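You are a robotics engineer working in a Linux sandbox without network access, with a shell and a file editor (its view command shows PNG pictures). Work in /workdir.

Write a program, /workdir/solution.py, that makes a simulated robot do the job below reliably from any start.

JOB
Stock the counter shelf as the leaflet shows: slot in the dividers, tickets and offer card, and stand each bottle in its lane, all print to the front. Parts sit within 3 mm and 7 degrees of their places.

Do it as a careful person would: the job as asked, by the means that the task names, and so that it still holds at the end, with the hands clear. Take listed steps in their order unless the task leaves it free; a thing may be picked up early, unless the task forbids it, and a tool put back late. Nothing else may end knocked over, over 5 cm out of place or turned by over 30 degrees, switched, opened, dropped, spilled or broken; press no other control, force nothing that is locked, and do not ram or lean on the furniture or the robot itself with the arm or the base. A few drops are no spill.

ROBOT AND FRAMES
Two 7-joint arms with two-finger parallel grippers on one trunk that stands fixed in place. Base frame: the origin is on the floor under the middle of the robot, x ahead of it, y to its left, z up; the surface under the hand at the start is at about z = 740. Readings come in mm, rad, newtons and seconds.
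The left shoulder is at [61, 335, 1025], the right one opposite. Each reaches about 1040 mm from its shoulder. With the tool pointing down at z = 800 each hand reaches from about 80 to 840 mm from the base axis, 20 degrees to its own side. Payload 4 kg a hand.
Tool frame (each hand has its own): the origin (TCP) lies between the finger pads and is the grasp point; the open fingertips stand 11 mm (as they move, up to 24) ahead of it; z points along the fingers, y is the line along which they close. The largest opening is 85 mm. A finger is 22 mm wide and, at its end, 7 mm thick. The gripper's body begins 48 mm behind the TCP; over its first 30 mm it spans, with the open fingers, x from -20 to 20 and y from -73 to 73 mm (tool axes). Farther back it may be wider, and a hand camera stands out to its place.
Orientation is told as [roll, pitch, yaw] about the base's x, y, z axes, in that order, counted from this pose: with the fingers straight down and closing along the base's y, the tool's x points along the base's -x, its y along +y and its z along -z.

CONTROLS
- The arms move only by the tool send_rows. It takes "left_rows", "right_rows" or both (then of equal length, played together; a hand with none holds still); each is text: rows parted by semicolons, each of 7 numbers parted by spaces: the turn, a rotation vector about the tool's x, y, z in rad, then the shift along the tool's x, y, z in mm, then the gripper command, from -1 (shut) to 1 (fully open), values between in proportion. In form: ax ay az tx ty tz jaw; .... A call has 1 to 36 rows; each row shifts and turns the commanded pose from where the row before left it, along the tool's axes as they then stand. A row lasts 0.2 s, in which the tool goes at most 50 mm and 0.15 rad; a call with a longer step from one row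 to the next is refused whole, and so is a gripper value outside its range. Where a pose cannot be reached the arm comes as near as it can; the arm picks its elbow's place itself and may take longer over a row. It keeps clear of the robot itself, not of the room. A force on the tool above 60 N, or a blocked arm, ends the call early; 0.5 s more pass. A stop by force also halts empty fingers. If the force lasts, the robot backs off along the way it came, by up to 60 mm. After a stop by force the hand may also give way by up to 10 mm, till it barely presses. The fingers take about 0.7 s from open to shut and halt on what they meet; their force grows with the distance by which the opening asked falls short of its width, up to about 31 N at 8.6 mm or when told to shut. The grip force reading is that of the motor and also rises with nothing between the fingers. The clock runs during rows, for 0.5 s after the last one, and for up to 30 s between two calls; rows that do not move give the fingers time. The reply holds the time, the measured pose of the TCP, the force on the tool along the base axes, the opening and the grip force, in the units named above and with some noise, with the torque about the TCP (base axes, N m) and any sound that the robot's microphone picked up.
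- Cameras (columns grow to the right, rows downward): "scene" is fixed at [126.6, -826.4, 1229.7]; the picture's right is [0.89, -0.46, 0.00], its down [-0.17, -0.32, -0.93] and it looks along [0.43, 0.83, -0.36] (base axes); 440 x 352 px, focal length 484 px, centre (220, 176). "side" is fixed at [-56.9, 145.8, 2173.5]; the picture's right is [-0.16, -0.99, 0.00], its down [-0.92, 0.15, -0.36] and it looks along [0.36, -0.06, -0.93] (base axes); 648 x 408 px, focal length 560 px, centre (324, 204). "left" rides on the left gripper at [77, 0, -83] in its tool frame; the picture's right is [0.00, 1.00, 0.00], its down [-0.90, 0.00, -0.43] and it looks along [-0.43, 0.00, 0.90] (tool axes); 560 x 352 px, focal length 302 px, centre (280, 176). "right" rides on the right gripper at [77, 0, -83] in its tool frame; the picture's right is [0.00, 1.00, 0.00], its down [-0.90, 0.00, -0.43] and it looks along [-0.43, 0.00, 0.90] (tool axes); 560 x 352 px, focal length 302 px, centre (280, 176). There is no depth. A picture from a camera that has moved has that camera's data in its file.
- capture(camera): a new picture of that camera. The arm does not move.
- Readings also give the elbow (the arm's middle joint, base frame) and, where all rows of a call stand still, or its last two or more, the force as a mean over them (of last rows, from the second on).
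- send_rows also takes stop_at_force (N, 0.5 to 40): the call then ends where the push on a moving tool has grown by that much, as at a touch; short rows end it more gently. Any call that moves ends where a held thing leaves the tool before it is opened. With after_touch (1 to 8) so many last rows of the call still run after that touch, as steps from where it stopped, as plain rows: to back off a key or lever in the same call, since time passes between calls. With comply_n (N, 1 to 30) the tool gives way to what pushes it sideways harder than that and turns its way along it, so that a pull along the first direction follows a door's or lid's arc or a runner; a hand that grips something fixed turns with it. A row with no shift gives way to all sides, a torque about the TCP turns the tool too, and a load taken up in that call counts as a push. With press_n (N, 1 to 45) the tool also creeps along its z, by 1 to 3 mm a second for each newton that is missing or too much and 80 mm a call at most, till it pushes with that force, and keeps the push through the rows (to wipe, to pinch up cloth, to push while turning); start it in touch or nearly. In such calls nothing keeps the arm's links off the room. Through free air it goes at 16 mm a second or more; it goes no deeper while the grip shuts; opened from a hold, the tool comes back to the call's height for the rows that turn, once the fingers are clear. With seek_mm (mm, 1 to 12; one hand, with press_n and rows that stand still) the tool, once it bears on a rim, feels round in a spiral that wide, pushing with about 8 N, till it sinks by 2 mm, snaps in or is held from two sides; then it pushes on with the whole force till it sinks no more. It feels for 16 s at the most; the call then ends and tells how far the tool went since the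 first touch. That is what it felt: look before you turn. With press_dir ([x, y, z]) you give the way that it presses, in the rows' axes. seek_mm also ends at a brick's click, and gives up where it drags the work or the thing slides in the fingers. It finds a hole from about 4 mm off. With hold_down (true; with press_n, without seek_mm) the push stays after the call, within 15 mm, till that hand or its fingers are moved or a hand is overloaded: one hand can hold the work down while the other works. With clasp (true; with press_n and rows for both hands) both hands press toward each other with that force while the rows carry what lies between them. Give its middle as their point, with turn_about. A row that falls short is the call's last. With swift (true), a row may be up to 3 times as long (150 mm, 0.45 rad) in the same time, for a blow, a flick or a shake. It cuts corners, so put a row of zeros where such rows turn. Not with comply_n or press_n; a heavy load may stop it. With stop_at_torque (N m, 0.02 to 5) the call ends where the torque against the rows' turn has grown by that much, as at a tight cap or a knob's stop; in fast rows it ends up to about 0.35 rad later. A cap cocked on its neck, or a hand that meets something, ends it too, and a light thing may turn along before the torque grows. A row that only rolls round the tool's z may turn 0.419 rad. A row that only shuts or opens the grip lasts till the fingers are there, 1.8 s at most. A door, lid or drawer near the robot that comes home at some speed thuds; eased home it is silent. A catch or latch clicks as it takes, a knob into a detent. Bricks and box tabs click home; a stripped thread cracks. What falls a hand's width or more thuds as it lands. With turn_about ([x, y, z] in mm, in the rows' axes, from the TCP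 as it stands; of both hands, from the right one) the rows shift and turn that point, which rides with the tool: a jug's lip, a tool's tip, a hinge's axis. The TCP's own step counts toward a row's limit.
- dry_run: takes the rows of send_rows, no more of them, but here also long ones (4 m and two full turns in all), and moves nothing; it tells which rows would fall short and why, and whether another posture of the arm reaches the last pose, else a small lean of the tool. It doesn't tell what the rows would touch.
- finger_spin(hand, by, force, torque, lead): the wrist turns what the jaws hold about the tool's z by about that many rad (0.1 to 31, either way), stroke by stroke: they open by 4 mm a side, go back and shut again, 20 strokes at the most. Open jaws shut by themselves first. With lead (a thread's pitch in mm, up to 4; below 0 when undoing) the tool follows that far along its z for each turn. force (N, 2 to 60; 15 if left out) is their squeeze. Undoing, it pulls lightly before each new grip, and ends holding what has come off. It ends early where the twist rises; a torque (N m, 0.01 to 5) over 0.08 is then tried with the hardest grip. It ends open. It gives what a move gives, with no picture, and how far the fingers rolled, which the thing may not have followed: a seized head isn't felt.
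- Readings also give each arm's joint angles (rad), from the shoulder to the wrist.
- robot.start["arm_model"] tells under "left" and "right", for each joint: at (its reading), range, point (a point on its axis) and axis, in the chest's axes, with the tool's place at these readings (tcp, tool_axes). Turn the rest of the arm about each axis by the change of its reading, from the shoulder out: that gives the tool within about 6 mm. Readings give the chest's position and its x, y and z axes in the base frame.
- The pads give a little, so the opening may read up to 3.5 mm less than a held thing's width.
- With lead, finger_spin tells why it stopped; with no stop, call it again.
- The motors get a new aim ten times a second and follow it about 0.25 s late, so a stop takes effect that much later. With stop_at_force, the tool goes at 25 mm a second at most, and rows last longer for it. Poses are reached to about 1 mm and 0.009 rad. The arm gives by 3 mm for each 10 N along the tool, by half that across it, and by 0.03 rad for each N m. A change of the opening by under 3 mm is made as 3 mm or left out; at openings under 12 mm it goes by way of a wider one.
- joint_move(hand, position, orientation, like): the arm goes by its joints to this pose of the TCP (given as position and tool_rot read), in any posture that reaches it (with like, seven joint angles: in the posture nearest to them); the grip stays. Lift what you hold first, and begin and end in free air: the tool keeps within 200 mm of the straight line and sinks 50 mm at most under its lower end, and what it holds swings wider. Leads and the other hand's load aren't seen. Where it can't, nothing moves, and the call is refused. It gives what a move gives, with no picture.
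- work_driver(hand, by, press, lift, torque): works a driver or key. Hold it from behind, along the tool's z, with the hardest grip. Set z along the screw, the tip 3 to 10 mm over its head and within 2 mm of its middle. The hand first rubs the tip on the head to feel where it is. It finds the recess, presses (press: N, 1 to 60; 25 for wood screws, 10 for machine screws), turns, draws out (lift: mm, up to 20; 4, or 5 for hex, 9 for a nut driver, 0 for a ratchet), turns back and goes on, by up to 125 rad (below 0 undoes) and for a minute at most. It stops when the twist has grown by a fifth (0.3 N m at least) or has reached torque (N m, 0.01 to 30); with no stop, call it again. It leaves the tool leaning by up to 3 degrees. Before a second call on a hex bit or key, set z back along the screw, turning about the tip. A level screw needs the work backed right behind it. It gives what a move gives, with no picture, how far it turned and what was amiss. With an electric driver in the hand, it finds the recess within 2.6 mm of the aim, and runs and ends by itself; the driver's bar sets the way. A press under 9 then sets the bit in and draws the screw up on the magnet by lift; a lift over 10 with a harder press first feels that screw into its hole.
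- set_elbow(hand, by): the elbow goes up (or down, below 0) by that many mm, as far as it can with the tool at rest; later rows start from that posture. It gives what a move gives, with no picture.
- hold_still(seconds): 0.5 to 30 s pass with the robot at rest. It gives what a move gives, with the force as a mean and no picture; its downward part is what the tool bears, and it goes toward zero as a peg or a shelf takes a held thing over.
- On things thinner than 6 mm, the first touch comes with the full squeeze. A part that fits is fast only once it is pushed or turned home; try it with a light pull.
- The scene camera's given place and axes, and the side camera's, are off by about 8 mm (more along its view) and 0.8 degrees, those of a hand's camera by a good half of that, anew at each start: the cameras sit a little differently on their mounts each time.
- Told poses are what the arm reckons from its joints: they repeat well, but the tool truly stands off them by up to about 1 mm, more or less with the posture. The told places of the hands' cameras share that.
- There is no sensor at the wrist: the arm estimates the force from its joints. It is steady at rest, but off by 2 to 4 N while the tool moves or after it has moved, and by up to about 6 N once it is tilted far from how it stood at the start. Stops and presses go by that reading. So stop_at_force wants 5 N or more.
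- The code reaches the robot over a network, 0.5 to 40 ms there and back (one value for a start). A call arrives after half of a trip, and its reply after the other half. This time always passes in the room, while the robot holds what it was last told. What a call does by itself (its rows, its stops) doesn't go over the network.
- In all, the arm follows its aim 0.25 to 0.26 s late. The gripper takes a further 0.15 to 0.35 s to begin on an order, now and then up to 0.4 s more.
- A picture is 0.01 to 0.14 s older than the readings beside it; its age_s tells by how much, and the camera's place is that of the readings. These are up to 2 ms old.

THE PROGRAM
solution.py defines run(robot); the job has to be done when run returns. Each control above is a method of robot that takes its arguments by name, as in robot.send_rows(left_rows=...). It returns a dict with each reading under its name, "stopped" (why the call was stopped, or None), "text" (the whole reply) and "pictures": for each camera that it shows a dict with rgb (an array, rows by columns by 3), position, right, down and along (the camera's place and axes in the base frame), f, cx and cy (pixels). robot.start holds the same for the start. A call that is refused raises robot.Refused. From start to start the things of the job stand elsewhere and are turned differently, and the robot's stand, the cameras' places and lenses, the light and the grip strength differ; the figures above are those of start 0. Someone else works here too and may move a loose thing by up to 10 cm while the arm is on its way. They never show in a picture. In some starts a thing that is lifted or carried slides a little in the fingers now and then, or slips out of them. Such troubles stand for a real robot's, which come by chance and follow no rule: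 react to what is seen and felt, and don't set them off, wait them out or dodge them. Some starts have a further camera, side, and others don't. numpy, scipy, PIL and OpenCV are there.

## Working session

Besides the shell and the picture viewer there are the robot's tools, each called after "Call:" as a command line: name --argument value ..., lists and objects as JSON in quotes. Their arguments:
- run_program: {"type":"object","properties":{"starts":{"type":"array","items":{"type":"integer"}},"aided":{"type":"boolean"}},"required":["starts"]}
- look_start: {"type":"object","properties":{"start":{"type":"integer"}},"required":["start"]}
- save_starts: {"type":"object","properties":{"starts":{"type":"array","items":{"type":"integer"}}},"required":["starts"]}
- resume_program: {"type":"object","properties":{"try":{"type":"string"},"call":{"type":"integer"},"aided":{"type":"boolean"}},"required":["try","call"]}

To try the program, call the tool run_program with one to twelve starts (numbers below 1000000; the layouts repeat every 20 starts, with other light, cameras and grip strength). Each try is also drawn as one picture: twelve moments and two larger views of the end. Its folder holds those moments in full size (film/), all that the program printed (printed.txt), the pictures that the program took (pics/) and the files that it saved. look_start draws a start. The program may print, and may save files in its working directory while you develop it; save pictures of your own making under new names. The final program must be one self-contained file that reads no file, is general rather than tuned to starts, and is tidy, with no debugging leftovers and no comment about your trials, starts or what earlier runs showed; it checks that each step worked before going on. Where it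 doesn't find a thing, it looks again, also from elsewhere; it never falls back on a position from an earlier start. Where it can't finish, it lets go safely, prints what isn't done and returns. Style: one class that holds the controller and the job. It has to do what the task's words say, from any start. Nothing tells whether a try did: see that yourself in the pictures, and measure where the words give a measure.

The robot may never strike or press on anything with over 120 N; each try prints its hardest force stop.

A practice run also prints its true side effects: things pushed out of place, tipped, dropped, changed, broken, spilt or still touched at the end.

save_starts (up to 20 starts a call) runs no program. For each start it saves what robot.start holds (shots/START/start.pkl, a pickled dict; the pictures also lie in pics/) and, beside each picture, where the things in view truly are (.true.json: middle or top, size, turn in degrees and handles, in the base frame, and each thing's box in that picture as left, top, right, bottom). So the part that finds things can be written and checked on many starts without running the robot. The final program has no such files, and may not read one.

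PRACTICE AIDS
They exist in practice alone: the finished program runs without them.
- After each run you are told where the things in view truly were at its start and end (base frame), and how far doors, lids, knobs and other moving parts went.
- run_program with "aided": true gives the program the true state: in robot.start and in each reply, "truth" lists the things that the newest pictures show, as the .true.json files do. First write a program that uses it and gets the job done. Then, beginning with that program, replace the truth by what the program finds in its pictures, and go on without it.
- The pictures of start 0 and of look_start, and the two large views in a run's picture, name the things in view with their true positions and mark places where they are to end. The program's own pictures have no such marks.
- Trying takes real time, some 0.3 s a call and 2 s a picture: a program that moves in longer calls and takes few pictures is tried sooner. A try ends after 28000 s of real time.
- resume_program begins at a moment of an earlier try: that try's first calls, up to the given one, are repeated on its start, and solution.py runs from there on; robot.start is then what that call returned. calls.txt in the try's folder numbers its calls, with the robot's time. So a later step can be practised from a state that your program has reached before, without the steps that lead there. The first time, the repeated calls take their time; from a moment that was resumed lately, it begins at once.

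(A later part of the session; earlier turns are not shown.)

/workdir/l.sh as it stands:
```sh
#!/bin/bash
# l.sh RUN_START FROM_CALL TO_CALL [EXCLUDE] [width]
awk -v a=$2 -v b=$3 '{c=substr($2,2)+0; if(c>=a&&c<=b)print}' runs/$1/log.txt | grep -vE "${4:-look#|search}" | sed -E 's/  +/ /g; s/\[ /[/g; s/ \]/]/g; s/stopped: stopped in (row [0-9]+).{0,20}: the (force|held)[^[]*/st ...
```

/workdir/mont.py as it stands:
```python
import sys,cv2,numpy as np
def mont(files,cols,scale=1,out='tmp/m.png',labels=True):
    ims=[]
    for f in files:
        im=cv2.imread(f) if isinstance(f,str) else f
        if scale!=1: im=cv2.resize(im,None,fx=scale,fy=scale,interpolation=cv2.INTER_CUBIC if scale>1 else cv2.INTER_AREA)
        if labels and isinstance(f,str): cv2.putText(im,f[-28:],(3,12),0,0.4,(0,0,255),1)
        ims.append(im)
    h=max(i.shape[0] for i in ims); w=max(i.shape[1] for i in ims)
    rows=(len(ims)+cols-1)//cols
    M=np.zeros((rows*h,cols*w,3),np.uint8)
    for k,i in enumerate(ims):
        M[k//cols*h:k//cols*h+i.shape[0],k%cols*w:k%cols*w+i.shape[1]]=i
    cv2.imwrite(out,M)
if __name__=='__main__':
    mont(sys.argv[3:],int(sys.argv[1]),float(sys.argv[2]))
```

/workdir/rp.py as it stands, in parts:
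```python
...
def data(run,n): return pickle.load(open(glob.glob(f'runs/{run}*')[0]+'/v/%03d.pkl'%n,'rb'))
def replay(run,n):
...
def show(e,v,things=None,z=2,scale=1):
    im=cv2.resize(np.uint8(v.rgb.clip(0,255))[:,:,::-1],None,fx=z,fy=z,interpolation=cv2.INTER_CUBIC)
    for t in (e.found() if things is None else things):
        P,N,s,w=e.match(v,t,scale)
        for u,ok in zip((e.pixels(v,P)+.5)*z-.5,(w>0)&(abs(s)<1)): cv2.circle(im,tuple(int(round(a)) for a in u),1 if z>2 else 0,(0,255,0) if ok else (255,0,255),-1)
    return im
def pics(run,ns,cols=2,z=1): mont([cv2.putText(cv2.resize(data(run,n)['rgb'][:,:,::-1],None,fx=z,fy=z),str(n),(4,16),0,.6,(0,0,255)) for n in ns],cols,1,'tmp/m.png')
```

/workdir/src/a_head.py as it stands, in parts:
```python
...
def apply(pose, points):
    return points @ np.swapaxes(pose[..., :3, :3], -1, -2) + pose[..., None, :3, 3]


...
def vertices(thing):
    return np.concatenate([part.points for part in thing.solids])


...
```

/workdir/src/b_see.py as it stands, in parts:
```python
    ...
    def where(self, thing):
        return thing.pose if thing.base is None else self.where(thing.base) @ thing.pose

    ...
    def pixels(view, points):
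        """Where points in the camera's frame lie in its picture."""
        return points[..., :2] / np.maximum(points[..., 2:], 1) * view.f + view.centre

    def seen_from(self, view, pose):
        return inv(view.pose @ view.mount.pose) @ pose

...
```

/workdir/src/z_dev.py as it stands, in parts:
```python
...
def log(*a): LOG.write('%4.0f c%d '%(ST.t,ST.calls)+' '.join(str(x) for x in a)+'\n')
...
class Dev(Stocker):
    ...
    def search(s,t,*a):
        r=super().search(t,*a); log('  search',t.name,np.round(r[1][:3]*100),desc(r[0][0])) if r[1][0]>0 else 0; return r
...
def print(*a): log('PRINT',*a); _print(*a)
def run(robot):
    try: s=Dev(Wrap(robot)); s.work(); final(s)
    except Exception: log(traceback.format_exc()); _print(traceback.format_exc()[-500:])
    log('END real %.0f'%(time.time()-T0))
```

```bash
cd /workdir && ./l.sh 033_start63 745 790 "search" 130 | head -50
```

```text
c747 look#95 left [469.1 94.9 969.9] y-167.4 t0.4 w 25.7 q [0.6 0.5 0. 1.5 -0. 1.2 -0.7] model 1.0 s0.00
c747 fit shelf 848/1366 b0.60 d [0.2 0. 0.] [-0. -0. 0.] Terr [0.9 0.7 0.2] -0 tt0
c751 stop row 22 force [25.7, 39.6] [[469.1, 94.7, 901.7]]
c751 LOWER -0.6 Terr [0.5 -0. -0.4] 1 tt0
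c751 release [-20.5 137.2 146.4] y-0.1 t0.4 F [2.4, -0.8, 0.5] Terr [0.5 -0. -0.4] 1 tt0
c757 look#96 left [488.5 104.5 982.5] y27.9 t17.1 w 39.6 q [-0. 0.7 -0.7 1.2 0.2 1.5 2.] model -2.2 s0.42
c757 fit shelf 1448/2081 b0.68 d [-0.1 -0.8 -0.1] [0. -0. -0.] Terr [0.9 -0.2 0.1] -0 tt0
c757 fit blue bottle 0 47/171 b0.21 d [-0. 0.2 0.] [0. -0. -3.1] Terr [0.2 -0.7 0.1] -2 tt0
c760 look#97 left [426.8 8.2 1018.8] y63.4 t0.3 w 39.6 q [0.4 0.5 -0.5 1.3 0.2 1.4 1.1] model -1.1 s0.11
c763 look#98 left [559.5 66. 1017.8] y163.1 t0.3 w 39.6 q [0.4 0.6 -0.1 1. 0. 1.5 -0.2] model 0.3 s0.48
c763 fit blue bottle 0 157/285 b0.52 d [-0.3 1.5 0.] [0. 0. -1.] [468.6 94.6 887.1] y11.9 t0.0 Terr [-0.4 0.6 0.1] -0 tt0
c766 look#99 left [488.8 104.3 983.1] y26.8 t17.2 w 39.6 q [-0. 0.7 -0.7 1.2 0.2 1.5 2.] model -2.2 s0.43
c766 fit shelf 1373/2034 b0.66 d [-0.2 0.1 -0.2] [0. -0. -0.] Terr [0.7 -0.1 0.1] -0 tt0
c766 fit blue bottle 0 39/167 b0.20 d [0.3 -1.1 0.] [0. -0. -1.6] Terr [0.1 -0.4 0.1] -2 tt0
c769 look#100 left [409.1 20.9 1018.8] y51.1 t0.3 w 39.6 q [0.3 0.5 -0.6 1.4 0.3 1.3 1.3] model -1.3 s0.00
c772 look#101 left [550.7 49.5 1017.8] y151.0 t0.5 w 39.6 q [0.4 0.7 -0.1 1. 0.1 1.5 -0.1] model 0.2 s0.50
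c772 fit blue bottle 0 160/282 b0.50 d [0.5 -0.1 -0.] [0. 0. 0.2] [469. 94.6 887.1] y12.0 t0.0 Terr [-0. 0.6 0.1] 0 tt0
c775 look#102 left [488.8 103.9 982.4] y27.5 t16.9 w 39.6 q [-0. 0.7 -0.7 1.2 0.2 1.5 2.] model -2.2 s0.42
c775 fit shelf 1409/2080 b0.67 d [-0.1 -0.3 -0.2] [0. -0. 0.] Terr [0.7 -0.4 0.1] -0 tt0
c775 fit blue bottle 0 50/170 b0.24 d [0.1 -1.2 0.] [0. -0. -4.2] Terr [0.3 -0.8 0.1] -4 tt0
c778 look#103 left [405.9 23.8 1019.1] y48.3 t0.3 w 39.6 q [0.3 0.5 -0.6 1.4 0.3 1.3 1.3] model -1.4 s0.00
c781 look#104 left [549.9 44.9 1017.7] y148.1 t0.3 w 39.6 q [0.4 0.7 -0.2 1. 0.1 1.5 -0.] model 0.1 s0.50
c781 fit blue bottle 0 174/290 b0.58 d [0. 0.1 -0.] [0. 0. 0.3] [468.9 94.4 887.1] y12.3 t0.0 Terr [-0. 0.4 0.1] 0 tt0
c784 look#105 left [487.3 104.1 982.7] y27.8 t16.8 w 39.6 q [-0. 0.7 -0.8 1.2 0.2 1.5 2.] model -2.2 s0.41
c784 fit shelf 1460/2077 b0.69 d [0.2 0.1 -0.1] [0. -0. 0.] Terr [0.8 -0.3 0.1] -0 tt0
c784 fit blue bottle 0 61/174 b0.32 d [-0. -1.2 0.] [0. 0. -3.4] Terr [0.3 -0.7 0.1] -3 tt0
c787 look#106 left [415.1 17.4 1019.4] y54.9 t0.4 w 39.6 q [0.3 0.5 -0.6 1.4 0.3 1.3 1.2] model -1.3 s0.04
c790 look#107 left [554.4 54.7 1018.8] y155.0 t0.3 w 39.6 q [0.4 0.7 -0.2 1. 0.1 1.5 -0.1] model 0.2 s0.49
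c790 fit blue bottle 0 170/282 b0.60 d [0. -0. -0.] [0. 0. -0.5] [469.1 94.5 887.1] y11.9 t0.0 Terr [0.1 0.5 0.1] -0 tt0
c790 INSPECT blue bottle 0 False [0.2 1.4 -0.] [0. 0. -1.1] Terr [0.1 0.5 0.1] -0 tt0 real 3039 cpu 150
c790 PICK blue bottle 0 blue left 0.11 [469.1 94.5 887.1] y11.9 t0.0 grip [0. 0. 15.1] y180.0 t0.0
```

```bash
cd /workdir && export OMP_NUM_THREADS=1 && cat > t32.py <<'E'
"t32 run thing n1 n2 ... : crops around the thing with overlay"
from rp import *
ims=[]
a=sys.argv[1:]
for x in a:
    if x[0]=='0' and '_' in x: run=x; continue
    if not x.isdigit(): name=x; continue
    n=int(x); e,v=replay(run,n); t=e.by[name]
    if t.pose is None:
        for k in range(1,12):
            d={q[0]:q for q in data(run,n+k)['things']}[name]
            if d[3] is not None: t.pose=d[3]; t.base=d[4] and e.by[d[4]]; break
    im=show(e,v,[t],z=3)
    c=e.pixels(v,apply(e.seen_from(v,e.where(t)),vertices(t))); lo,hi=c.min(0),c.max(0); m=(lo+hi)/2; r=min(max((hi-lo).max()*.65,60),176)
    m=np.clip(m,r,np.array([560,352])-r); x0,y0=((m-r)*3).astype(int); w=int(r*6)
    ims.append(cv2.putText(cv2.resize(im[y0:y0+w,x0:x0+w],(440,440),interpolation=cv2.INTER_AREA),run[-2:]+' '+x,(4,16),0,.6,(0,0,255)))
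mont(ims,min(len(ims),4) if len(ims)!=6 else 3,1,'tmp/m.png')
E
python t32.py 033_start63 "blue bottle 0" 96 97 98 033_start73 "divider 0" $(grep -B8 "INSPECT divider 0" runs/033_start73/log.txt | grep -oE "look#[0-9]+" | tail -1 | cut -c6-); grep -B8 "INSPECT divider 0" runs/033_start73/log.txt | cut -c1-130
```

```text
 920 c488   LOWER 0.6 Terr [0.5 7.3 1.7] 0 tt15
 920 c488   release [   0.  -103.    54.6] y90.0 t0.2 F [-0.9, -2.4, 1.4] Terr [0.5 7.3 1.7] 0 tt15
 928 c493  look#81 right [493.7 -24.1 953.9] y-85.4 t17.2 w 14.8 q [ 0.6  0.8 -0.3  1.1  0.4  1.5  0.7] model 0.7 s0.39
 928 c493   fit shelf 680/897 b0.61 d [ 0.3 -0.1  0. ] [ 0.  -0.  -0.1]  Terr [0.7 0.3 0.1] 0 tt0
 928 c493   fit divider 0 5/104 b0.28 d [ 0.  -0.8 -0. ] [-0. -0. -0.]  Terr [1.6 5.6 2.1] 5 tt27
 938 c497  look#82 right [ 483.4 -204.8  952.6] y79.1 t17.6 w 14.8 q [ 0.3  0.4  0.3  1.8 -0.5  1.  -1.5] model -1.9 s0.22
 938 c497   fit shelf 672/846 b0.72 d [-0.  -0.1  0.1] [0.  0.  0.1]  Terr [0.6 0.2 0.2] 0 tt0
 938 c497   fit divider 0 34/100 b0.51 d [ 0.1 -0.7  0.2] [ 0.   0.4 -0. ]  Terr [1.5 5.5 2.4] 5 tt27
 938 c497 INSPECT divider 0 True [ 0.1 -0.7  0.2] [ 0.   0.4 -0. ] Terr [1.5 5.5 2.4] 5 tt27 real 2466 cpu 189
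```

View /workdir/tmp/m.png

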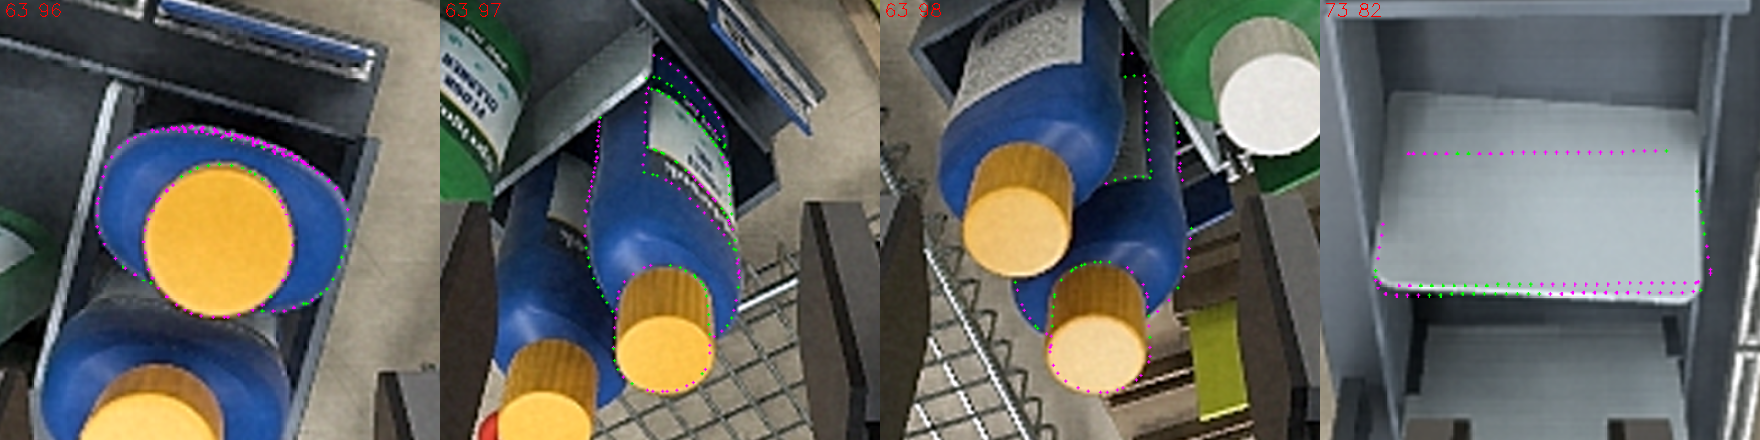

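```bash
cd /workdir && python - <<'E'
import re,glob,numpy as np,collections
o=collections.defaultdict(list); low=[]
for f in sorted(glob.glob('runs/03[0123]*/log.txt')):
    fits=[]
    for l in open(f):
        if 'release' in l or 'PICK' in l or 'PRINT' in l: fits=[]
        m=re.search(r'fit (divider|ticket|card) \d (\d+)/(\d+) b([\d.]+)',l)
        if m: fits.append((int(m[2]),int(m[3]),float(m[4])))
        m=re.search(r'INSPECT (divider|ticket|card) \d (\w+)',l)
        if m and fits:
            o[m[1]].append(fits[0][0]/max(fits[0][1],1))
            if o[m[1]][-1]<.45: low.append((f[5:16],l.split()[1],m[1],m[2],fits[:3],re.search(r'tt\d+|T\?',l)[0]))
for k in o: print(k,len(o[k]),np.percentile(o[k],[0,1,5,10,25,50,75]).round(2))
for x in low: print(*x)
E
cat runs/03[0123]*/log.txt | awk '/PICK/{k=$4; n=0} /LOWER/{if(n++==0 && (k=="divider"||k=="ticket"||k=="card") && $4>2.5) printf "%s %s; ",k,$4}'
```

```text
ticket 4.6; ticket 3.6; divider 39.4; divider 2.9; ticket 5.9; divider 12.4; ticket 10.0; ticket 5.3; ticket 7.0; ticket 5.3; divider 4.7; ticket 11.0; ticket 9.6; card 5.4; card 12.6; ticket 3.5; divider 37.5; ticket 10.9; ticket 10.4; divider 5.7; ticket 11.0; divider 5.4; ticket 3.3; ticket 3.8; ticket 9.9; card 11.5; divider 3.5; divider 3.3; divider 3.3; divider 11.0; ticket 3.5; ticket 3.7; ticket 5.3; ticket 10.4; ticket 4.4; divider 38.5; divider 6.4; divider 38.8; ticket 9.0; ticket 5.5; divider 3.0; divider 26.1; ticket 9.3; ticket 9.2; divider 4.0; ticket 10.8; Traceback (most recent call last):
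  File "<stdin>", line 12, in <module>
TypeError: 'NoneType' object is not subscriptable
```

```bash
cd /workdir && cat > t35.py <<'E'
import re,glob,numpy as np,collections,sys
o=collections.defaultdict(list); low=[]
for f in sorted(glob.glob('runs/%s*/log.txt'%sys.argv[1])):
    fits=[]
    for l in open(f):
        if 'release' in l or 'PICK' in l or 'PRINT' in l: fits=[]
        m=re.search(r'look#(\d+)',l)
        if m: n=m[1]
        m=re.search(r'fit (divider|ticket|card) \d (\d+)/(\d+) b([\d.]+)',l)
        if m: fits.append((int(m[2]),int(m[3]),float(m[4])))
        m=re.search(r'INSPECT (divider|ticket|card) (\d) (\w+)',l)
        if m and fits:
            o[m[1]].append(fits[0][0]/max(fits[0][1],1))
            if o[m[1]][-1]<.45: low.append((f[5:16],n,m[1],m[2],m[3],fits[:3],re.findall(r'tt\d+',l)))
for k in o: print(k,len(o[k]),np.percentile(o[k],[0,1,5,10,25,50,75]).round(2))
for x in low: print(*x)
E
python t35.py "03[0123]"; grep -h -B1 -A9 -E "LOWER (39.4|37.5|38.5|38.8)" runs/03[012]*/log.txt | grep -E "LOWER" | cut -c1-100 | head -12;  grep -E "LOWER (39.4|37.5|38.5|38.8)" runs/03[012]*/log.txt | cut -c1-100
```

```text
divider 188 [0.01 0.04 0.86 0.93 0.96 0.99 1.  ]
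ticket 229 [0.01 0.19 0.52 0.64 0.85 0.92 0.94]
card 34 [0.13 0.16 0.33 0.67 0.77 0.79 0.8 ]
030_start32 40 ticket 4 False [(30, 76, 0.53), (12, 33, 0.95), (28, 69, 0.63)] []
030_start40 140 card 0 True [(35, 88, 0.86), (157, 253, 0.47)] ['tt0']
030_start41 18 divider 3 False [(4, 95, 0.21), (6, 99, 0.29), (5, 93, 0.28)] []
030_start43 44 ticket 1 False [(1, 77, 0.07), (4, 31, 0.29), (5, 70, 0.19)] []
030_start48 26 divider 0 False [(29, 98, 0.9), (13, 94, 0.73), (13, 94, 0.74)] []
030_start48 52 ticket 4 False [(25, 75, 0.45), (10, 32, 0.91), (25, 68, 0.48)] []
030_start48 73 ticket 1 False [(10, 74, 0.07), (5, 33, 0.19), (15, 69, 0.19)] []
030_start49 46 ticket 4 False [(32, 74, 0.61), (7, 28, 0.67), (30, 70, 0.59)] []
031_start50 40 ticket 4 False [(5, 74, 0.13), (4, 18, 0.4), (9, 71, 0.18)] []
032_start57 20 divider 3 False [(1, 84, 0.13), (3, 85, 0.12), (12, 73, 0.33)] []
033_start70 139 card 0 False [(55, 253, 0.23), (16, 88, 0.23), (52, 253, 0.29)] []
033_start72 100 card 0 False [(35, 262, 0.06), (4, 67, 0.18), (34, 260, 0.05)] []
033_start73 82 divider 0 True [(5, 104, 0.28), (34, 100, 0.51)] ['tt27']
033_start76 22 divider 2 False [(2, 96, 0.25), (0, 100, 0.1), (8, 100, 0.26)] []
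033_start76 36 divider 2 False [(4, 99, 0.28), (2, 108, 0.13), (2, 91, 0.25)] []
 860 c403   LOWER 39.4 Terr [-1.  -0.6  0.8] 0 tt0
 878 c414   LOWER -0.3 Terr [-0.6  0.1  0.2] 0 tt0
 260 c132   LOWER 37.5 Terr [-1.5 -0.6 -0.1] -0 tt0
 281 c145   LOWER -0.4 Terr [-0.6 -0.2 -0. ] 0 tt0
 143 c72   LOWER 38.5 Terr [-0.3  0.3 -0.2] 0 tt0
 163 c85   LOWER 0.4 Terr [-0.2  0.2  0.8] 0 tt0
runs/030_start41/log.txt: 860 c403   LOWER 39.4 Terr [-1.  -0.6  0.8] 0 tt0
runs/031_start54/log.txt: 260 c132   LOWER 37.5 Terr [-1.5 -0.6 -0.1] -0 tt0
runs/032_start69/log.txt: 143 c72   LOWER 38.5 Terr [-0.3  0.3 -0.2] 0 tt0
```

```bash
cd /workdir && wc -l src/*.py && cat src/a_head.py src/b_init.py && cat ed.py && cat build.py
```

```text
   348 src/a_head.py
    21 src/b_init.py
   250 src/b_see.py
   270 src/c_move.py
   642 src/d_job.py
     8 src/x_collect.py
    11 src/x_drop.py
    36 src/x_exp1.py
    13 src/x_exp2.py
     3 src/x_plates.py
     3 src/x_reds.py
     7 src/x_shots.py
    10 src/x_state.py
    97 src/z_dev.py
  1719 total
"""Stocks the counter shelf: dividers, tickets, two rows of bottles and the offer card.

Every thing is a model of coloured convex solids. It is found in the hand cameras' pictures by
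its colours and measured by its edges: before it is gripped, in the hand, and in its place.
Lengths are in mm, angles in rad and poses are 4 x 4 matrices. A thing's own x points to its
back, y to its left as seen from the front, and z up; a part's origin is where it is gripped.
"""
from contextlib import suppress
from functools import cache
from itertools import chain, islice, product
from types import SimpleNamespace as Record

import cv2
import numpy as np
from numpy.linalg import inv, norm
from scipy.linalg import eigvalsh
from scipy.ndimage import gaussian_filter1d, map_coordinates
from scipy.optimize import linear_sum_assignment
from scipy.spatial import ConvexHull
from scipy.spatial.transform import Rotation

DEG = np.pi / 180
UP = np.array([0., 0., 1.])
TABLE = 740.
SIDES = {"left": 1, "right": -1}
DOWN = np.diag([-1., 1., -1., 1.])
UPPER_ARM, FOREARM, WRIST = 420.8, 314.4, 309.5
POSTURE = [-.8, .2, -.2, 1.5, 0., 1.5, 2.]
CAMERA, SIGHT = np.array([77., 0., -83.]), np.array([-.429, 0., .903])

# Colours of faces that look up, in a picture balanced on the table top.
TOP, SLATE, WHITE, GREY, BLACK = (190, 180, 160), (84, 93, 105), (230, 228, 222), (150, 150, 148), (35, 35, 35)
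WOOD, GROOVE, CLEAR, LABEL, LIME = (122, 100, 76), (70, 57, 42), (200, 209, 213), (195, 207, 210), (195, 200, 60)
# Body, cap and label band of each product; its ticket has the body's colour.
PRODUCTS = {"blue": ((50, 78, 142), (222, 162, 52), (55, 60, 85)),
            "green": ((54, 128, 65), WHITE, (62, 78, 45)),
            "yellow": ((200, 167, 38), (64, 134, 94), (122, 96, 55)),
            "red": ((205, 82, 52), WHITE, (58, 85, 93))}

# The leaflet's plan, from left to right, and the shelf's measures.
LANES = ("blue", "green", "yellow", "red", "red")
PITCH, ROW, FLOOR, RAIL, POST, POST_TOP = 68.2, 20.6, 8., -66.1, 66.26, 174.
# Thickness, width and height of the flat parts, and their slots (x, y) in the rack.
PLATES = {"divider": (3.15, 84.3, 56.), "ticket": (2.4, 55.5, 39.6), "card": (2.2, 94.5, 78.)}
SLOTS = {"divider": ((-38.1, 139.2), (0, 139.2), (-38.1, 37.2), (0, 37.2)),
         "ticket": ((-38.1, -65), (0, -65), (-38.1, -145.1), (0, -145.1), (38.1, -105)),
         "card": ((38.1, 88.3),)}
# Half width, distances from the top edge and colour of their printed panels; how far under that edge they are gripped.
PANELS = {"divider": (), "ticket": ((25.2, 2.5, 21.5, (205, 203, 198)),),
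          "card": ((43.5, 3, 21.5, (75, 145, 65)), (37.5, 37, 62, (205, 195, 200)))}
PINCH = 10.
# Height, half depth and half width of the bottle's body; the heights of its label, waist and cap, and the cap's radius.
PROFILE = np.array([(0, 14.8, 26), (3, 16.4, 27.8), (25, 16.3, 27.7), (65, 15.6, 26.3), (100, 16.7, 27.3),
                    (112, 15.8, 25.9), (120, 15.3, 23.8), (124.5, 14.6, 19), (128, 12.6, 13.5)])
LABEL_MIDDLE, WAIST, CAP, CAP_RADIUS = 60., 65., 139., 12.8
# For each kind of part: how far its underside lies below its origin, how far over its place it is lined up,
# how deep it then goes between walls, and how early it may bear.
KINDS = {"divider": Record(drop=46, hover=54, depth=42, slack=14),
         "ticket": Record(drop=29.6, hover=48, depth=11, slack=4),
         "card": Record(drop=68, hover=36, depth=13, slack=4),
         "bottle": Record(drop=CAP, hover=68, depth=56, slack=15)}
# The uncertainty of a part that may lie in any way.
ANYHOW = np.array([4, 4, 4, .15, .15, .15])


def frame(place=(0, 0, 0), turn=(0, 0, 0)):
    """The pose, or stack of poses, with this place and rotation vector."""
    place, turn = np.broadcast_arrays(np.asarray(place, float), np.asarray(turn, float))
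    pose = np.zeros(place.shape[:-1] + (4, 4))
    pose[..., :3, :3] = Rotation.from_rotvec(turn.reshape(-1, 3).copy()).as_matrix().reshape(place.shape + (3,))
    pose[..., :3, 3], pose[..., 3, 3] = place, 1
    return pose


def apply(pose, points):
    return points @ np.swapaxes(pose[..., :3, :3], -1, -2) + pose[..., None, :3, 3]


def turn_of(pose):
    return Rotation.from_matrix(pose[:3, :3]).as_rotvec()


def yaw_of(pose):
    return np.arctan2(-pose[0, 1], pose[1, 1])


def unit(vectors):
    return vectors / (norm(vectors, axis=-1, keepdims=True) + 1e-9)


def raised(pose, by):
    return frame(by * UP) @ pose


def apart(one, two):
    """The distance and the angle between two poses."""
    return norm(one[:3, 3] - two[:3, 3]), norm(turn_of(inv(one) @ two))


def between(start, end, step, long_way=False):
    """Poses along a straight line, slow at both ends, that turn about the vertical and tilt on the way."""
    quaternion = Rotation.from_matrix(end[:3, :3] @ start[:3, :3].T).as_quat(canonical=True)
    spin = 2 * np.arctan2(*quaternion[2:])
    tilt = turn_of(frame(turn=-spin * UP) @ end @ inv(start))
    if long_way and abs(spin) > 1e-3:
        spin -= 2 * np.pi * np.sign(spin)
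    shift = end[:3, 3] - start[:3, 3]
    count = int(np.ceil(1.5 * max(norm(shift), 320 * np.hypot(spin, norm(tilt))) / step + 1e-6))
    progress = np.arange(1, count + 1)[:, None] / count
    progress = progress ** 2 * (3 - 2 * progress)
    poses = frame(turn=progress * spin * UP) @ frame(turn=progress * tilt) @ start
    poses[:, :3, 3] = start[:3, 3] + progress * shift
    return poses


def solid(points, colour):
    """The convex hull of the points: its planes, and its edges with the two faces beside each."""
    points = np.array(points, float)
    hull = ConvexHull(points)
    planes, face = np.unique(hull.equations.round(5), axis=0, return_inverse=True)
    face = face.ravel()
    edges = np.array([(*np.delete(corners, k), face[i], face[other]) for i, corners in enumerate(hull.simplices)
                      for k, other in enumerate(hull.neighbors[i]) if face[i] < face[other]])
    sharp = (planes[edges[:, 2], :3] * planes[edges[:, 3], :3]).sum(1) < .6
    return Record(points=points, planes=planes, edges=edges[:, :2], faces=edges[:, 2:], sharp=sharp, colour=colour,
                  triangles=points[hull.simplices], normals=hull.equations[:, :3])


def box(xs, ys, zs, colour):
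    return solid(list(product(xs, ys, zs)), colour)


def holder(x, y, heights, width, length, mouth, inner):
    """A white holder with a slot along y; the measures are half measures."""
    along, slot = (y - length, y + length), (x - 1.28, x + 1.28)
    solids = [box(slot, (y - inner, y + inner), (heights[0], heights[0] + 2), BLACK)]
    for side in (-1, 1):
        solids += [box((x + side * mouth, x + side * width), along, heights, WHITE),
                   box((x + side * 1.28, x + side * mouth), along, (heights[0], heights[1] - 1.2), GREY),
                   box(slot, (y + side * inner, y + side * length), heights, WHITE)]
    return solids


def shelf_solids():
    solids = [box((-73.8, 73.8), (-172.8, 172.8), (0, FLOOR), SLATE),
              box((-46.3, -42.65), (-169.15, 169.15), (FLOOR, 25.7), SLATE),
              box((42.65, 46.3), (-169.15, 169.15), (FLOOR, 49.7), SLATE),
              box((62.8, 69.8), (-11.8, 11.8), (FLOOR, 156.8), SLATE),
              *holder(POST, 0, (156.8, POST_TOP), 5.6, 52.4, 2.9, 48.6)]
    for lane in range(-2, 3):
        solids += holder(RAIL, lane * PITCH, (FLOOR, 18.7), 4.46, 32, 2.53, 30.1)
    for side in (-1, 1):
        solids.append(box((-46.3, 46.3), (side * 169.15, side * 172.8), (FLOOR, 49.7), SLATE))
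        for y in (np.arange(4) - 1.5) * PITCH:
            rib = y + side * 2.9, y + side * 4.5
            solids += [box((-42.65, -38.15), rib, (FLOOR, 25.9), SLATE), box((38.15, 42.65), rib, (FLOOR, 39.8), SLATE)]
    return solids


def rack_solids():
    solids = [box((-54.3, 50.2), (-191.2, 191.2), (0, FLOOR), WOOD)]
    for kind, width, length, top in (("divider", 5.2, 46.6, 20.5), ("ticket", 4.4, 32.5, 20.5), ("card", 4.4, 52.1, 31.5)):
        for x, y in SLOTS[kind]:
            along, slot = (y - length, y + length), PLATES[kind][0] / 2 + 1.4
            solids += [box((x + side * slot, x + side * width), along, (FLOOR, top), WOOD) for side in (-1, 1)]
            solids.append(box((x - slot, x + slot), along, (FLOOR, top - 1.5), GROOVE))
    return solids


def plate_solids(kind, colour):
    """A divider with its round corners, or a ticket or card with the panels printed on its front."""
    thickness, width, height = PLATES[kind]
    radius = 4 if kind == "divider" else 0
    bends = {(radius * (1 - np.cos(a)), radius * (1 - np.sin(a))) for a in (0, np.pi / 4, np.pi / 2)}
    solids = [solid([(x * thickness / 2, y * (width / 2 - dy), PINCH - height / 2 + z * (height / 2 - dz))
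                     for x, y, z in product((-1, 1), repeat=3) for dy, dz in bends], colour)]
    return solids + [box((-thickness / 2 - .15, 0), (-half, half), (PINCH - bottom, PINCH - top), ink)
                     for half, top, bottom, ink in PANELS[kind]]


def bottle_solids(body, cap, band):
    """The two halves of the waisted body, the cap, the plain back label and the banded front label."""
    def rings(heights, angles, swell=0.):
        depth, width = (np.interp(heights, PROFILE[:, 0], PROFILE[:, k]) + swell for k in (1, 2))
        x, y = (np.sign(wave) * abs(wave) ** .73 for wave in (np.cos(angles), np.sin(angles)))
        return [(d * a, w * b, z - CAP) for z, d, w in zip(heights, depth, width) for a, b in zip(x, y)]

    around, label = (np.arange(24) + .5) * 15 * DEG, np.linspace(-53, 53, 9) * DEG
    return [solid(rings(PROFILE[:4, 0], around), body), solid(rings(PROFILE[3:, 0], around), body),
            solid([(CAP_RADIUS * np.cos(a), CAP_RADIUS * np.sin(a), z) for a in around for z in (-11, 11.2)], cap),
            solid(rings((24.5, 65), label, .3), WHITE), solid(rings((65, 97.9), label, .3), WHITE),
            *(solid(rings(heights, label + np.pi, .3), colour)
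              for heights, colour in (((24.5, 35.4), band), ((35.4, 80.4), LABEL), ((80.4, 97.9), band)))]


def fingertip(opening):
    """How far the fingertips stand ahead of the TCP."""
    return np.sqrt(57.15 ** 2 - (opening / 2 - 4.9) ** 2) - 32


@cache
def hand_solids(opening):
    """The gripper with its camera, in the tool's frame."""
    half, tip = opening / 2, fingertip(opening)
    solids = [box((-38, 38), (-45, 45), (-78, -WRIST), BLACK), box((40, 104), (-25, 25), (-70, -125), BLACK)]
    for side, (width, section) in product((-1, 1), (
            (11, ((half, tip), (half + 7.5, tip), (half, tip - 38), (half + 14, tip - 38))),
            (14, ((half, tip - 36), (half + 15, tip - 34), (half + 32, tip - 46), (half + 32, tip - 60), (half, tip - 60))),
            (20, ((half - 2, tip - 48), (half + 16, tip - 48), (half + 31, tip - 62), (half / 3 + 58, -80), (5, -80))))):
        solids.append(solid([(x, side * y, z) for x in (-width, width) for y, z in section], BLACK))
    return solids


def skin(solids, spacing):
    """Points all over the solids' surfaces, for collision checks."""
    points = []
    for a, b, c in np.concatenate([part.triangles for part in solids]):
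        count = int(max(norm(b - a), norm(c - a), norm(c - b)) / spacing) + 1
        i, k = np.triu_indices(count + 1)
        points.append(a + (np.outer(i, b - a) + np.outer(count - k, c - a)) / count)
    points = np.concatenate([part.points for part in solids] + points)
    return points[np.unique((points * 1.4 / spacing).round(), axis=0, return_index=True)[1]]


@cache
def hand_skin(opening):
    solids = hand_solids(opening)
    return np.concatenate([skin(solids[:2], 22), skin(solids[2:], 9)])


def outside(solids, points, margin):
    """Whether all points are this far from the solids."""
    return all(((points @ part.planes[:, :3].T + part.planes[:, 3]).max(-1) > margin).all() for part in solids)


def vertices(thing):
    return np.concatenate([part.points for part in thing.solids])


def lying(pose):
    return pose[2, 2] < .5


def make_hold(gap, width, poses, costs, shut=0.):
    """A way to hold a part: the opening before the grip, the one in it and the one asked for, and
    the tool's poses in the part's frame, each with a cost. The poses are given at the fingertips."""
    return Record(gap=gap, least=max(width - 5, shut + .8), most=width + 1.5, shut=shut, costs=costs,
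                  poses=poses @ frame(-fingertip(width) * UP))


def upright_hold(gap, width, turns, leans, reaches=(9.5,), level=None):
    """Grips at a part's top, or else at this level, that turn about its z and lean from it by so many degrees.

    The hand's camera rides on top of a tool that leans forward.
    """
    turn, lean, reach = np.array(list(product(turns, leans, reaches))).T * [[DEG], [DEG], [1]]
    levels, costs = 8 * np.cos(lean) + 11 * abs(np.sin(lean)) - reach, lean ** 2 + .25 * np.sin(turn) ** 2 + (reach.max() - reach) / 50
    if level is not None:
        levels, costs = np.full(len(lean), level), np.cos(lean) ** 2 / 2
    poses = frame(np.outer(levels, UP), np.outer(turn, UP)) @ frame(turn=np.outer(lean, (0, 1, 0))) @ DOWN @ frame(8 * UP)
    return make_hold(gap, width, poses, costs)


def plate_hold(kind, axis, play):
    """Grips from all round that close across a flat part's thickness (axis 0), width (1) or height (2)."""
    half, span = np.array(PLATES[kind]) / 2, PLATES[kind][axis]
    spots = [np.linspace(4 - half[k], half[k] - 4, 11) if k not in (0, axis) else (0,) for k in range(3)]
    leans, skews, reaches = ((60, 75, 90, 105, 120), (-16, -8, 0, 8, 16), (1, 6)) if axis else (range(0, 180, 15), (0,), (0,))
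    grid = np.array(list(product(*spots, np.add.outer(leans, (0, 180)).ravel() * DEG, np.array(skews) * DEG, (0, np.pi), reaches)))
    spot, (lean, skew, roll, reach) = grid[:, :3], grid[:, 3:].T
    poses = (frame(spot, np.pi / 2 * np.cross((0, 1, 0), np.eye(3)[axis])) @ frame(turn=np.outer(lean, (0, 1, 0)))
             @ frame(turn=np.outer(skew, (1, 0, 0))) @ frame(np.outer(reach + half[axis] * abs(skew), UP), np.outer(roll, UP)))
    if axis:
        costs = .4 + norm(spot / half, axis=1) ** 2 / 2 + 2 * np.cos(lean) ** 2 + 8 * skew ** 2 - reach / 25
        return make_hold(span + play, span, middle_of(kind) @ poses, costs + 1 / (1 + play), span - 5)
    depth = ((half + spot * np.sign(poses[:, :3, 2])) / (abs(poses[:, :3, 2]) + 1e-6)).min(1)
    costs = ((depth - 18) / 16) ** 2 + (((spot / half) * poses[:, :3, 0]).sum(1)) ** 2 / 2
    keep = (depth > 7) & (depth < 28)
    return make_hold(round(span + play), span, middle_of(kind) @ poses[keep], costs[keep])


@cache
def holds_of(kind):
    """All the ways to hold a part; it is put in its place by the first."""
    if kind in PLATES:
        return [plate_hold(kind, axis, min(play, 85 - PLATES[kind][axis]))
                for axis, play in ((0, 12), (1, 9), (1, 2), (2, 9), (2, 2)) if PLATES[kind][axis] < 85]
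    leans = (-110, -90, -70, -45, 45, 70, 80, 90, 110)
    return [upright_hold(40, 2 * CAP_RADIUS, range(0, 360, 15), np.arange(-1, 6) * 11.25),
            upright_hold(63, 53.2, (0, 180), leans, level=WAIST - CAP), upright_hold(44, 32, (90, 270), leans, level=WAIST - CAP)]


@cache
def usual_hold(kind, flat):
    """The way to take a part from where it is kept, standing or flat."""
    if kind in PLATES:
        return upright_hold(15, PLATES[kind][0], (90, 270), np.arange(-1, 4) * 11.25, (22, 15, 9.5))
    return upright_hold(63, 53.2, (0, 180), (-45, 70, 80, 90), level=WAIST - CAP) if flat else holds_of(kind)[0]


def middle_of(kind):
    return frame(((PINCH - KINDS[kind].drop) / 2 if kind in PLATES else LABEL_MIDDLE - CAP) * UP)


def postures():
    """How a bottle stands and how it lies, a little over the table."""
    return frame((CAP + 4) * UP), frame(20.5 * UP, (0, np.pi / 2, 0))


def flips(kind):
    """The turns after which a part has much the same outline."""
    turns = np.pi * np.array([0 * UP, UP, (1, 0, 0), (0, 1, 0)])
    return middle_of(kind) @ frame(turn=turns) @ inv(middle_of(kind))


def surface_spots(solids, count, rng):
    """Points on the open surface with their normals and colours; small patches get more than their share."""
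    spots = []
    for part in solids:
        a, b, c = part.triangles.transpose(1, 0, 2)
        area = norm(np.cross(b - a, c - a), axis=1) / 2
        chosen = rng.choice(len(area), int(area.sum() / 8) + 1, p=area / area.sum())
        points = np.einsum("nk,nkd->nd", rng.dirichlet((1, 1, 1), len(chosen)), part.triangles[chosen])
        spots.append(np.c_[points, part.normals[chosen], np.tile(part.colour, (len(chosen), 1))])
    spots = np.concatenate(spots)
    for part, out in product(solids, (.1, 4)):
        spots = spots[((spots[:, :3] + out * spots[:, 3:6]) @ part.planes[:, :3].T + part.planes[:, 3]).max(1) > 0]
    spots = spots[spots[:, 5] > -.5]
    _, group, sizes = np.unique(spots[:, 6:], axis=0, return_inverse=True, return_counts=True)
    share = sizes[group.ravel()] ** -.5
    return spots[rng.choice(len(spots), count, p=share / share.sum())]


def likeness(rgb, colour, latitude=0.):
    """From 0 to 1: how much each pixel looks like this colour, in light or in shade. Latitude allows for more of both."""
    total = rgb.sum(-1, keepdims=True) + 15
    tint = (np.array(colour, np.float32) + 5) / (sum(colour) + 15)
    off = (((rgb + 5) / total - tint) ** 2).sum(-1) / (.03 + (.2 + latitude / 3) * norm(tint - 1 / 3)) ** 2
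    return np.exp(-.5 * (off + (np.maximum(abs(np.log(total[..., 0] / (.8 * sum(colour) + 15))) - latitude, 0) / .35) ** 2))


def resting(pose, shift, turn, rise=.7):
    """The uncertainty, along and about its own axes, of a thing that may have slid on the table."""
    upright = abs(pose[2, :3])
    level = np.sqrt(1.000001 - upright ** 2)
    return np.r_[np.hypot(shift * level, rise * upright), np.hypot(turn * upright, .0004 * level)]


class Stocker:
    """Sees, plans and moves. A RuntimeError is a setback, after which the step is tried anew; a TimeoutError ends the job."""

    def __init__(self, robot):
        self.robot, self.rng, self.table = robot, np.random.default_rng(0), TABLE
        self.hands = [Record(name=name, side=side, base=None, load=None, hold=None, jaw=1., parked=False, gain=np.float32(1),
                             mount=Record(pose=np.eye(4)), shoulder=np.array(robot.start["chest position"]) + (60, 335 * side, 0))
                      for name, side in SIDES.items()]
        self.read(robot.start)
        self.things, self.false_alarms = [], 0
        self.shelf = self.add("shelf", "shelf", shelf_solids())
        self.rack = self.add("rack", "rack", rack_solids())
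        for kind, slots in SLOTS.items():
            for number, slot in enumerate(slots):
                part = self.add(f"{kind} {number}", kind, plate_solids(kind, LIME if kind == "card" else CLEAR))
                part.base, part.pose = self.rack, frame((*slot, FLOOR + KINDS[kind].drop))
                part.home = Record(base=part.base, pose=part.pose)
        for number, colour in enumerate(LANES * 2):
            self.add(f"{colour} bottle {number}", "bottle", bottle_solids(*PRODUCTS[colour]), colour)
        self.steps = self.leaflet()

def sub(f,a,b,n=1):
    s=open(f).read(); assert s.count(a)>=1,(f,a); assert n==0 or s.count(a)==n,(f,a,s.count(a)); open(f,'w').write(s.replace(a,b))
def swap(f,start,end,new):
    s=open(f).read(); i=s.index(start); k=s.index(end,i+1) if end else len(s); open(f,'w').write(s[:i]+new+s[k:])
A='src/a_head.py'; B='src/b_see.py'; I='src/b_init.py'; C='src/c_move.py'; D='src/d_job.py'; Z='src/z_dev.py'
import sys
parts=['a_head','b_init','b_see','c_move','d_job']+([] if 'final' in sys.argv else ['z_dev'])
s=''.join(open(f'src/{p}.py').read() for p in parts)
for a in sys.argv[1:]:
    if a!='final': s+=open(f'src/x_{a}.py').read()
open('solution.py','w').write(s)
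compile(s,'solution.py','exec')
```

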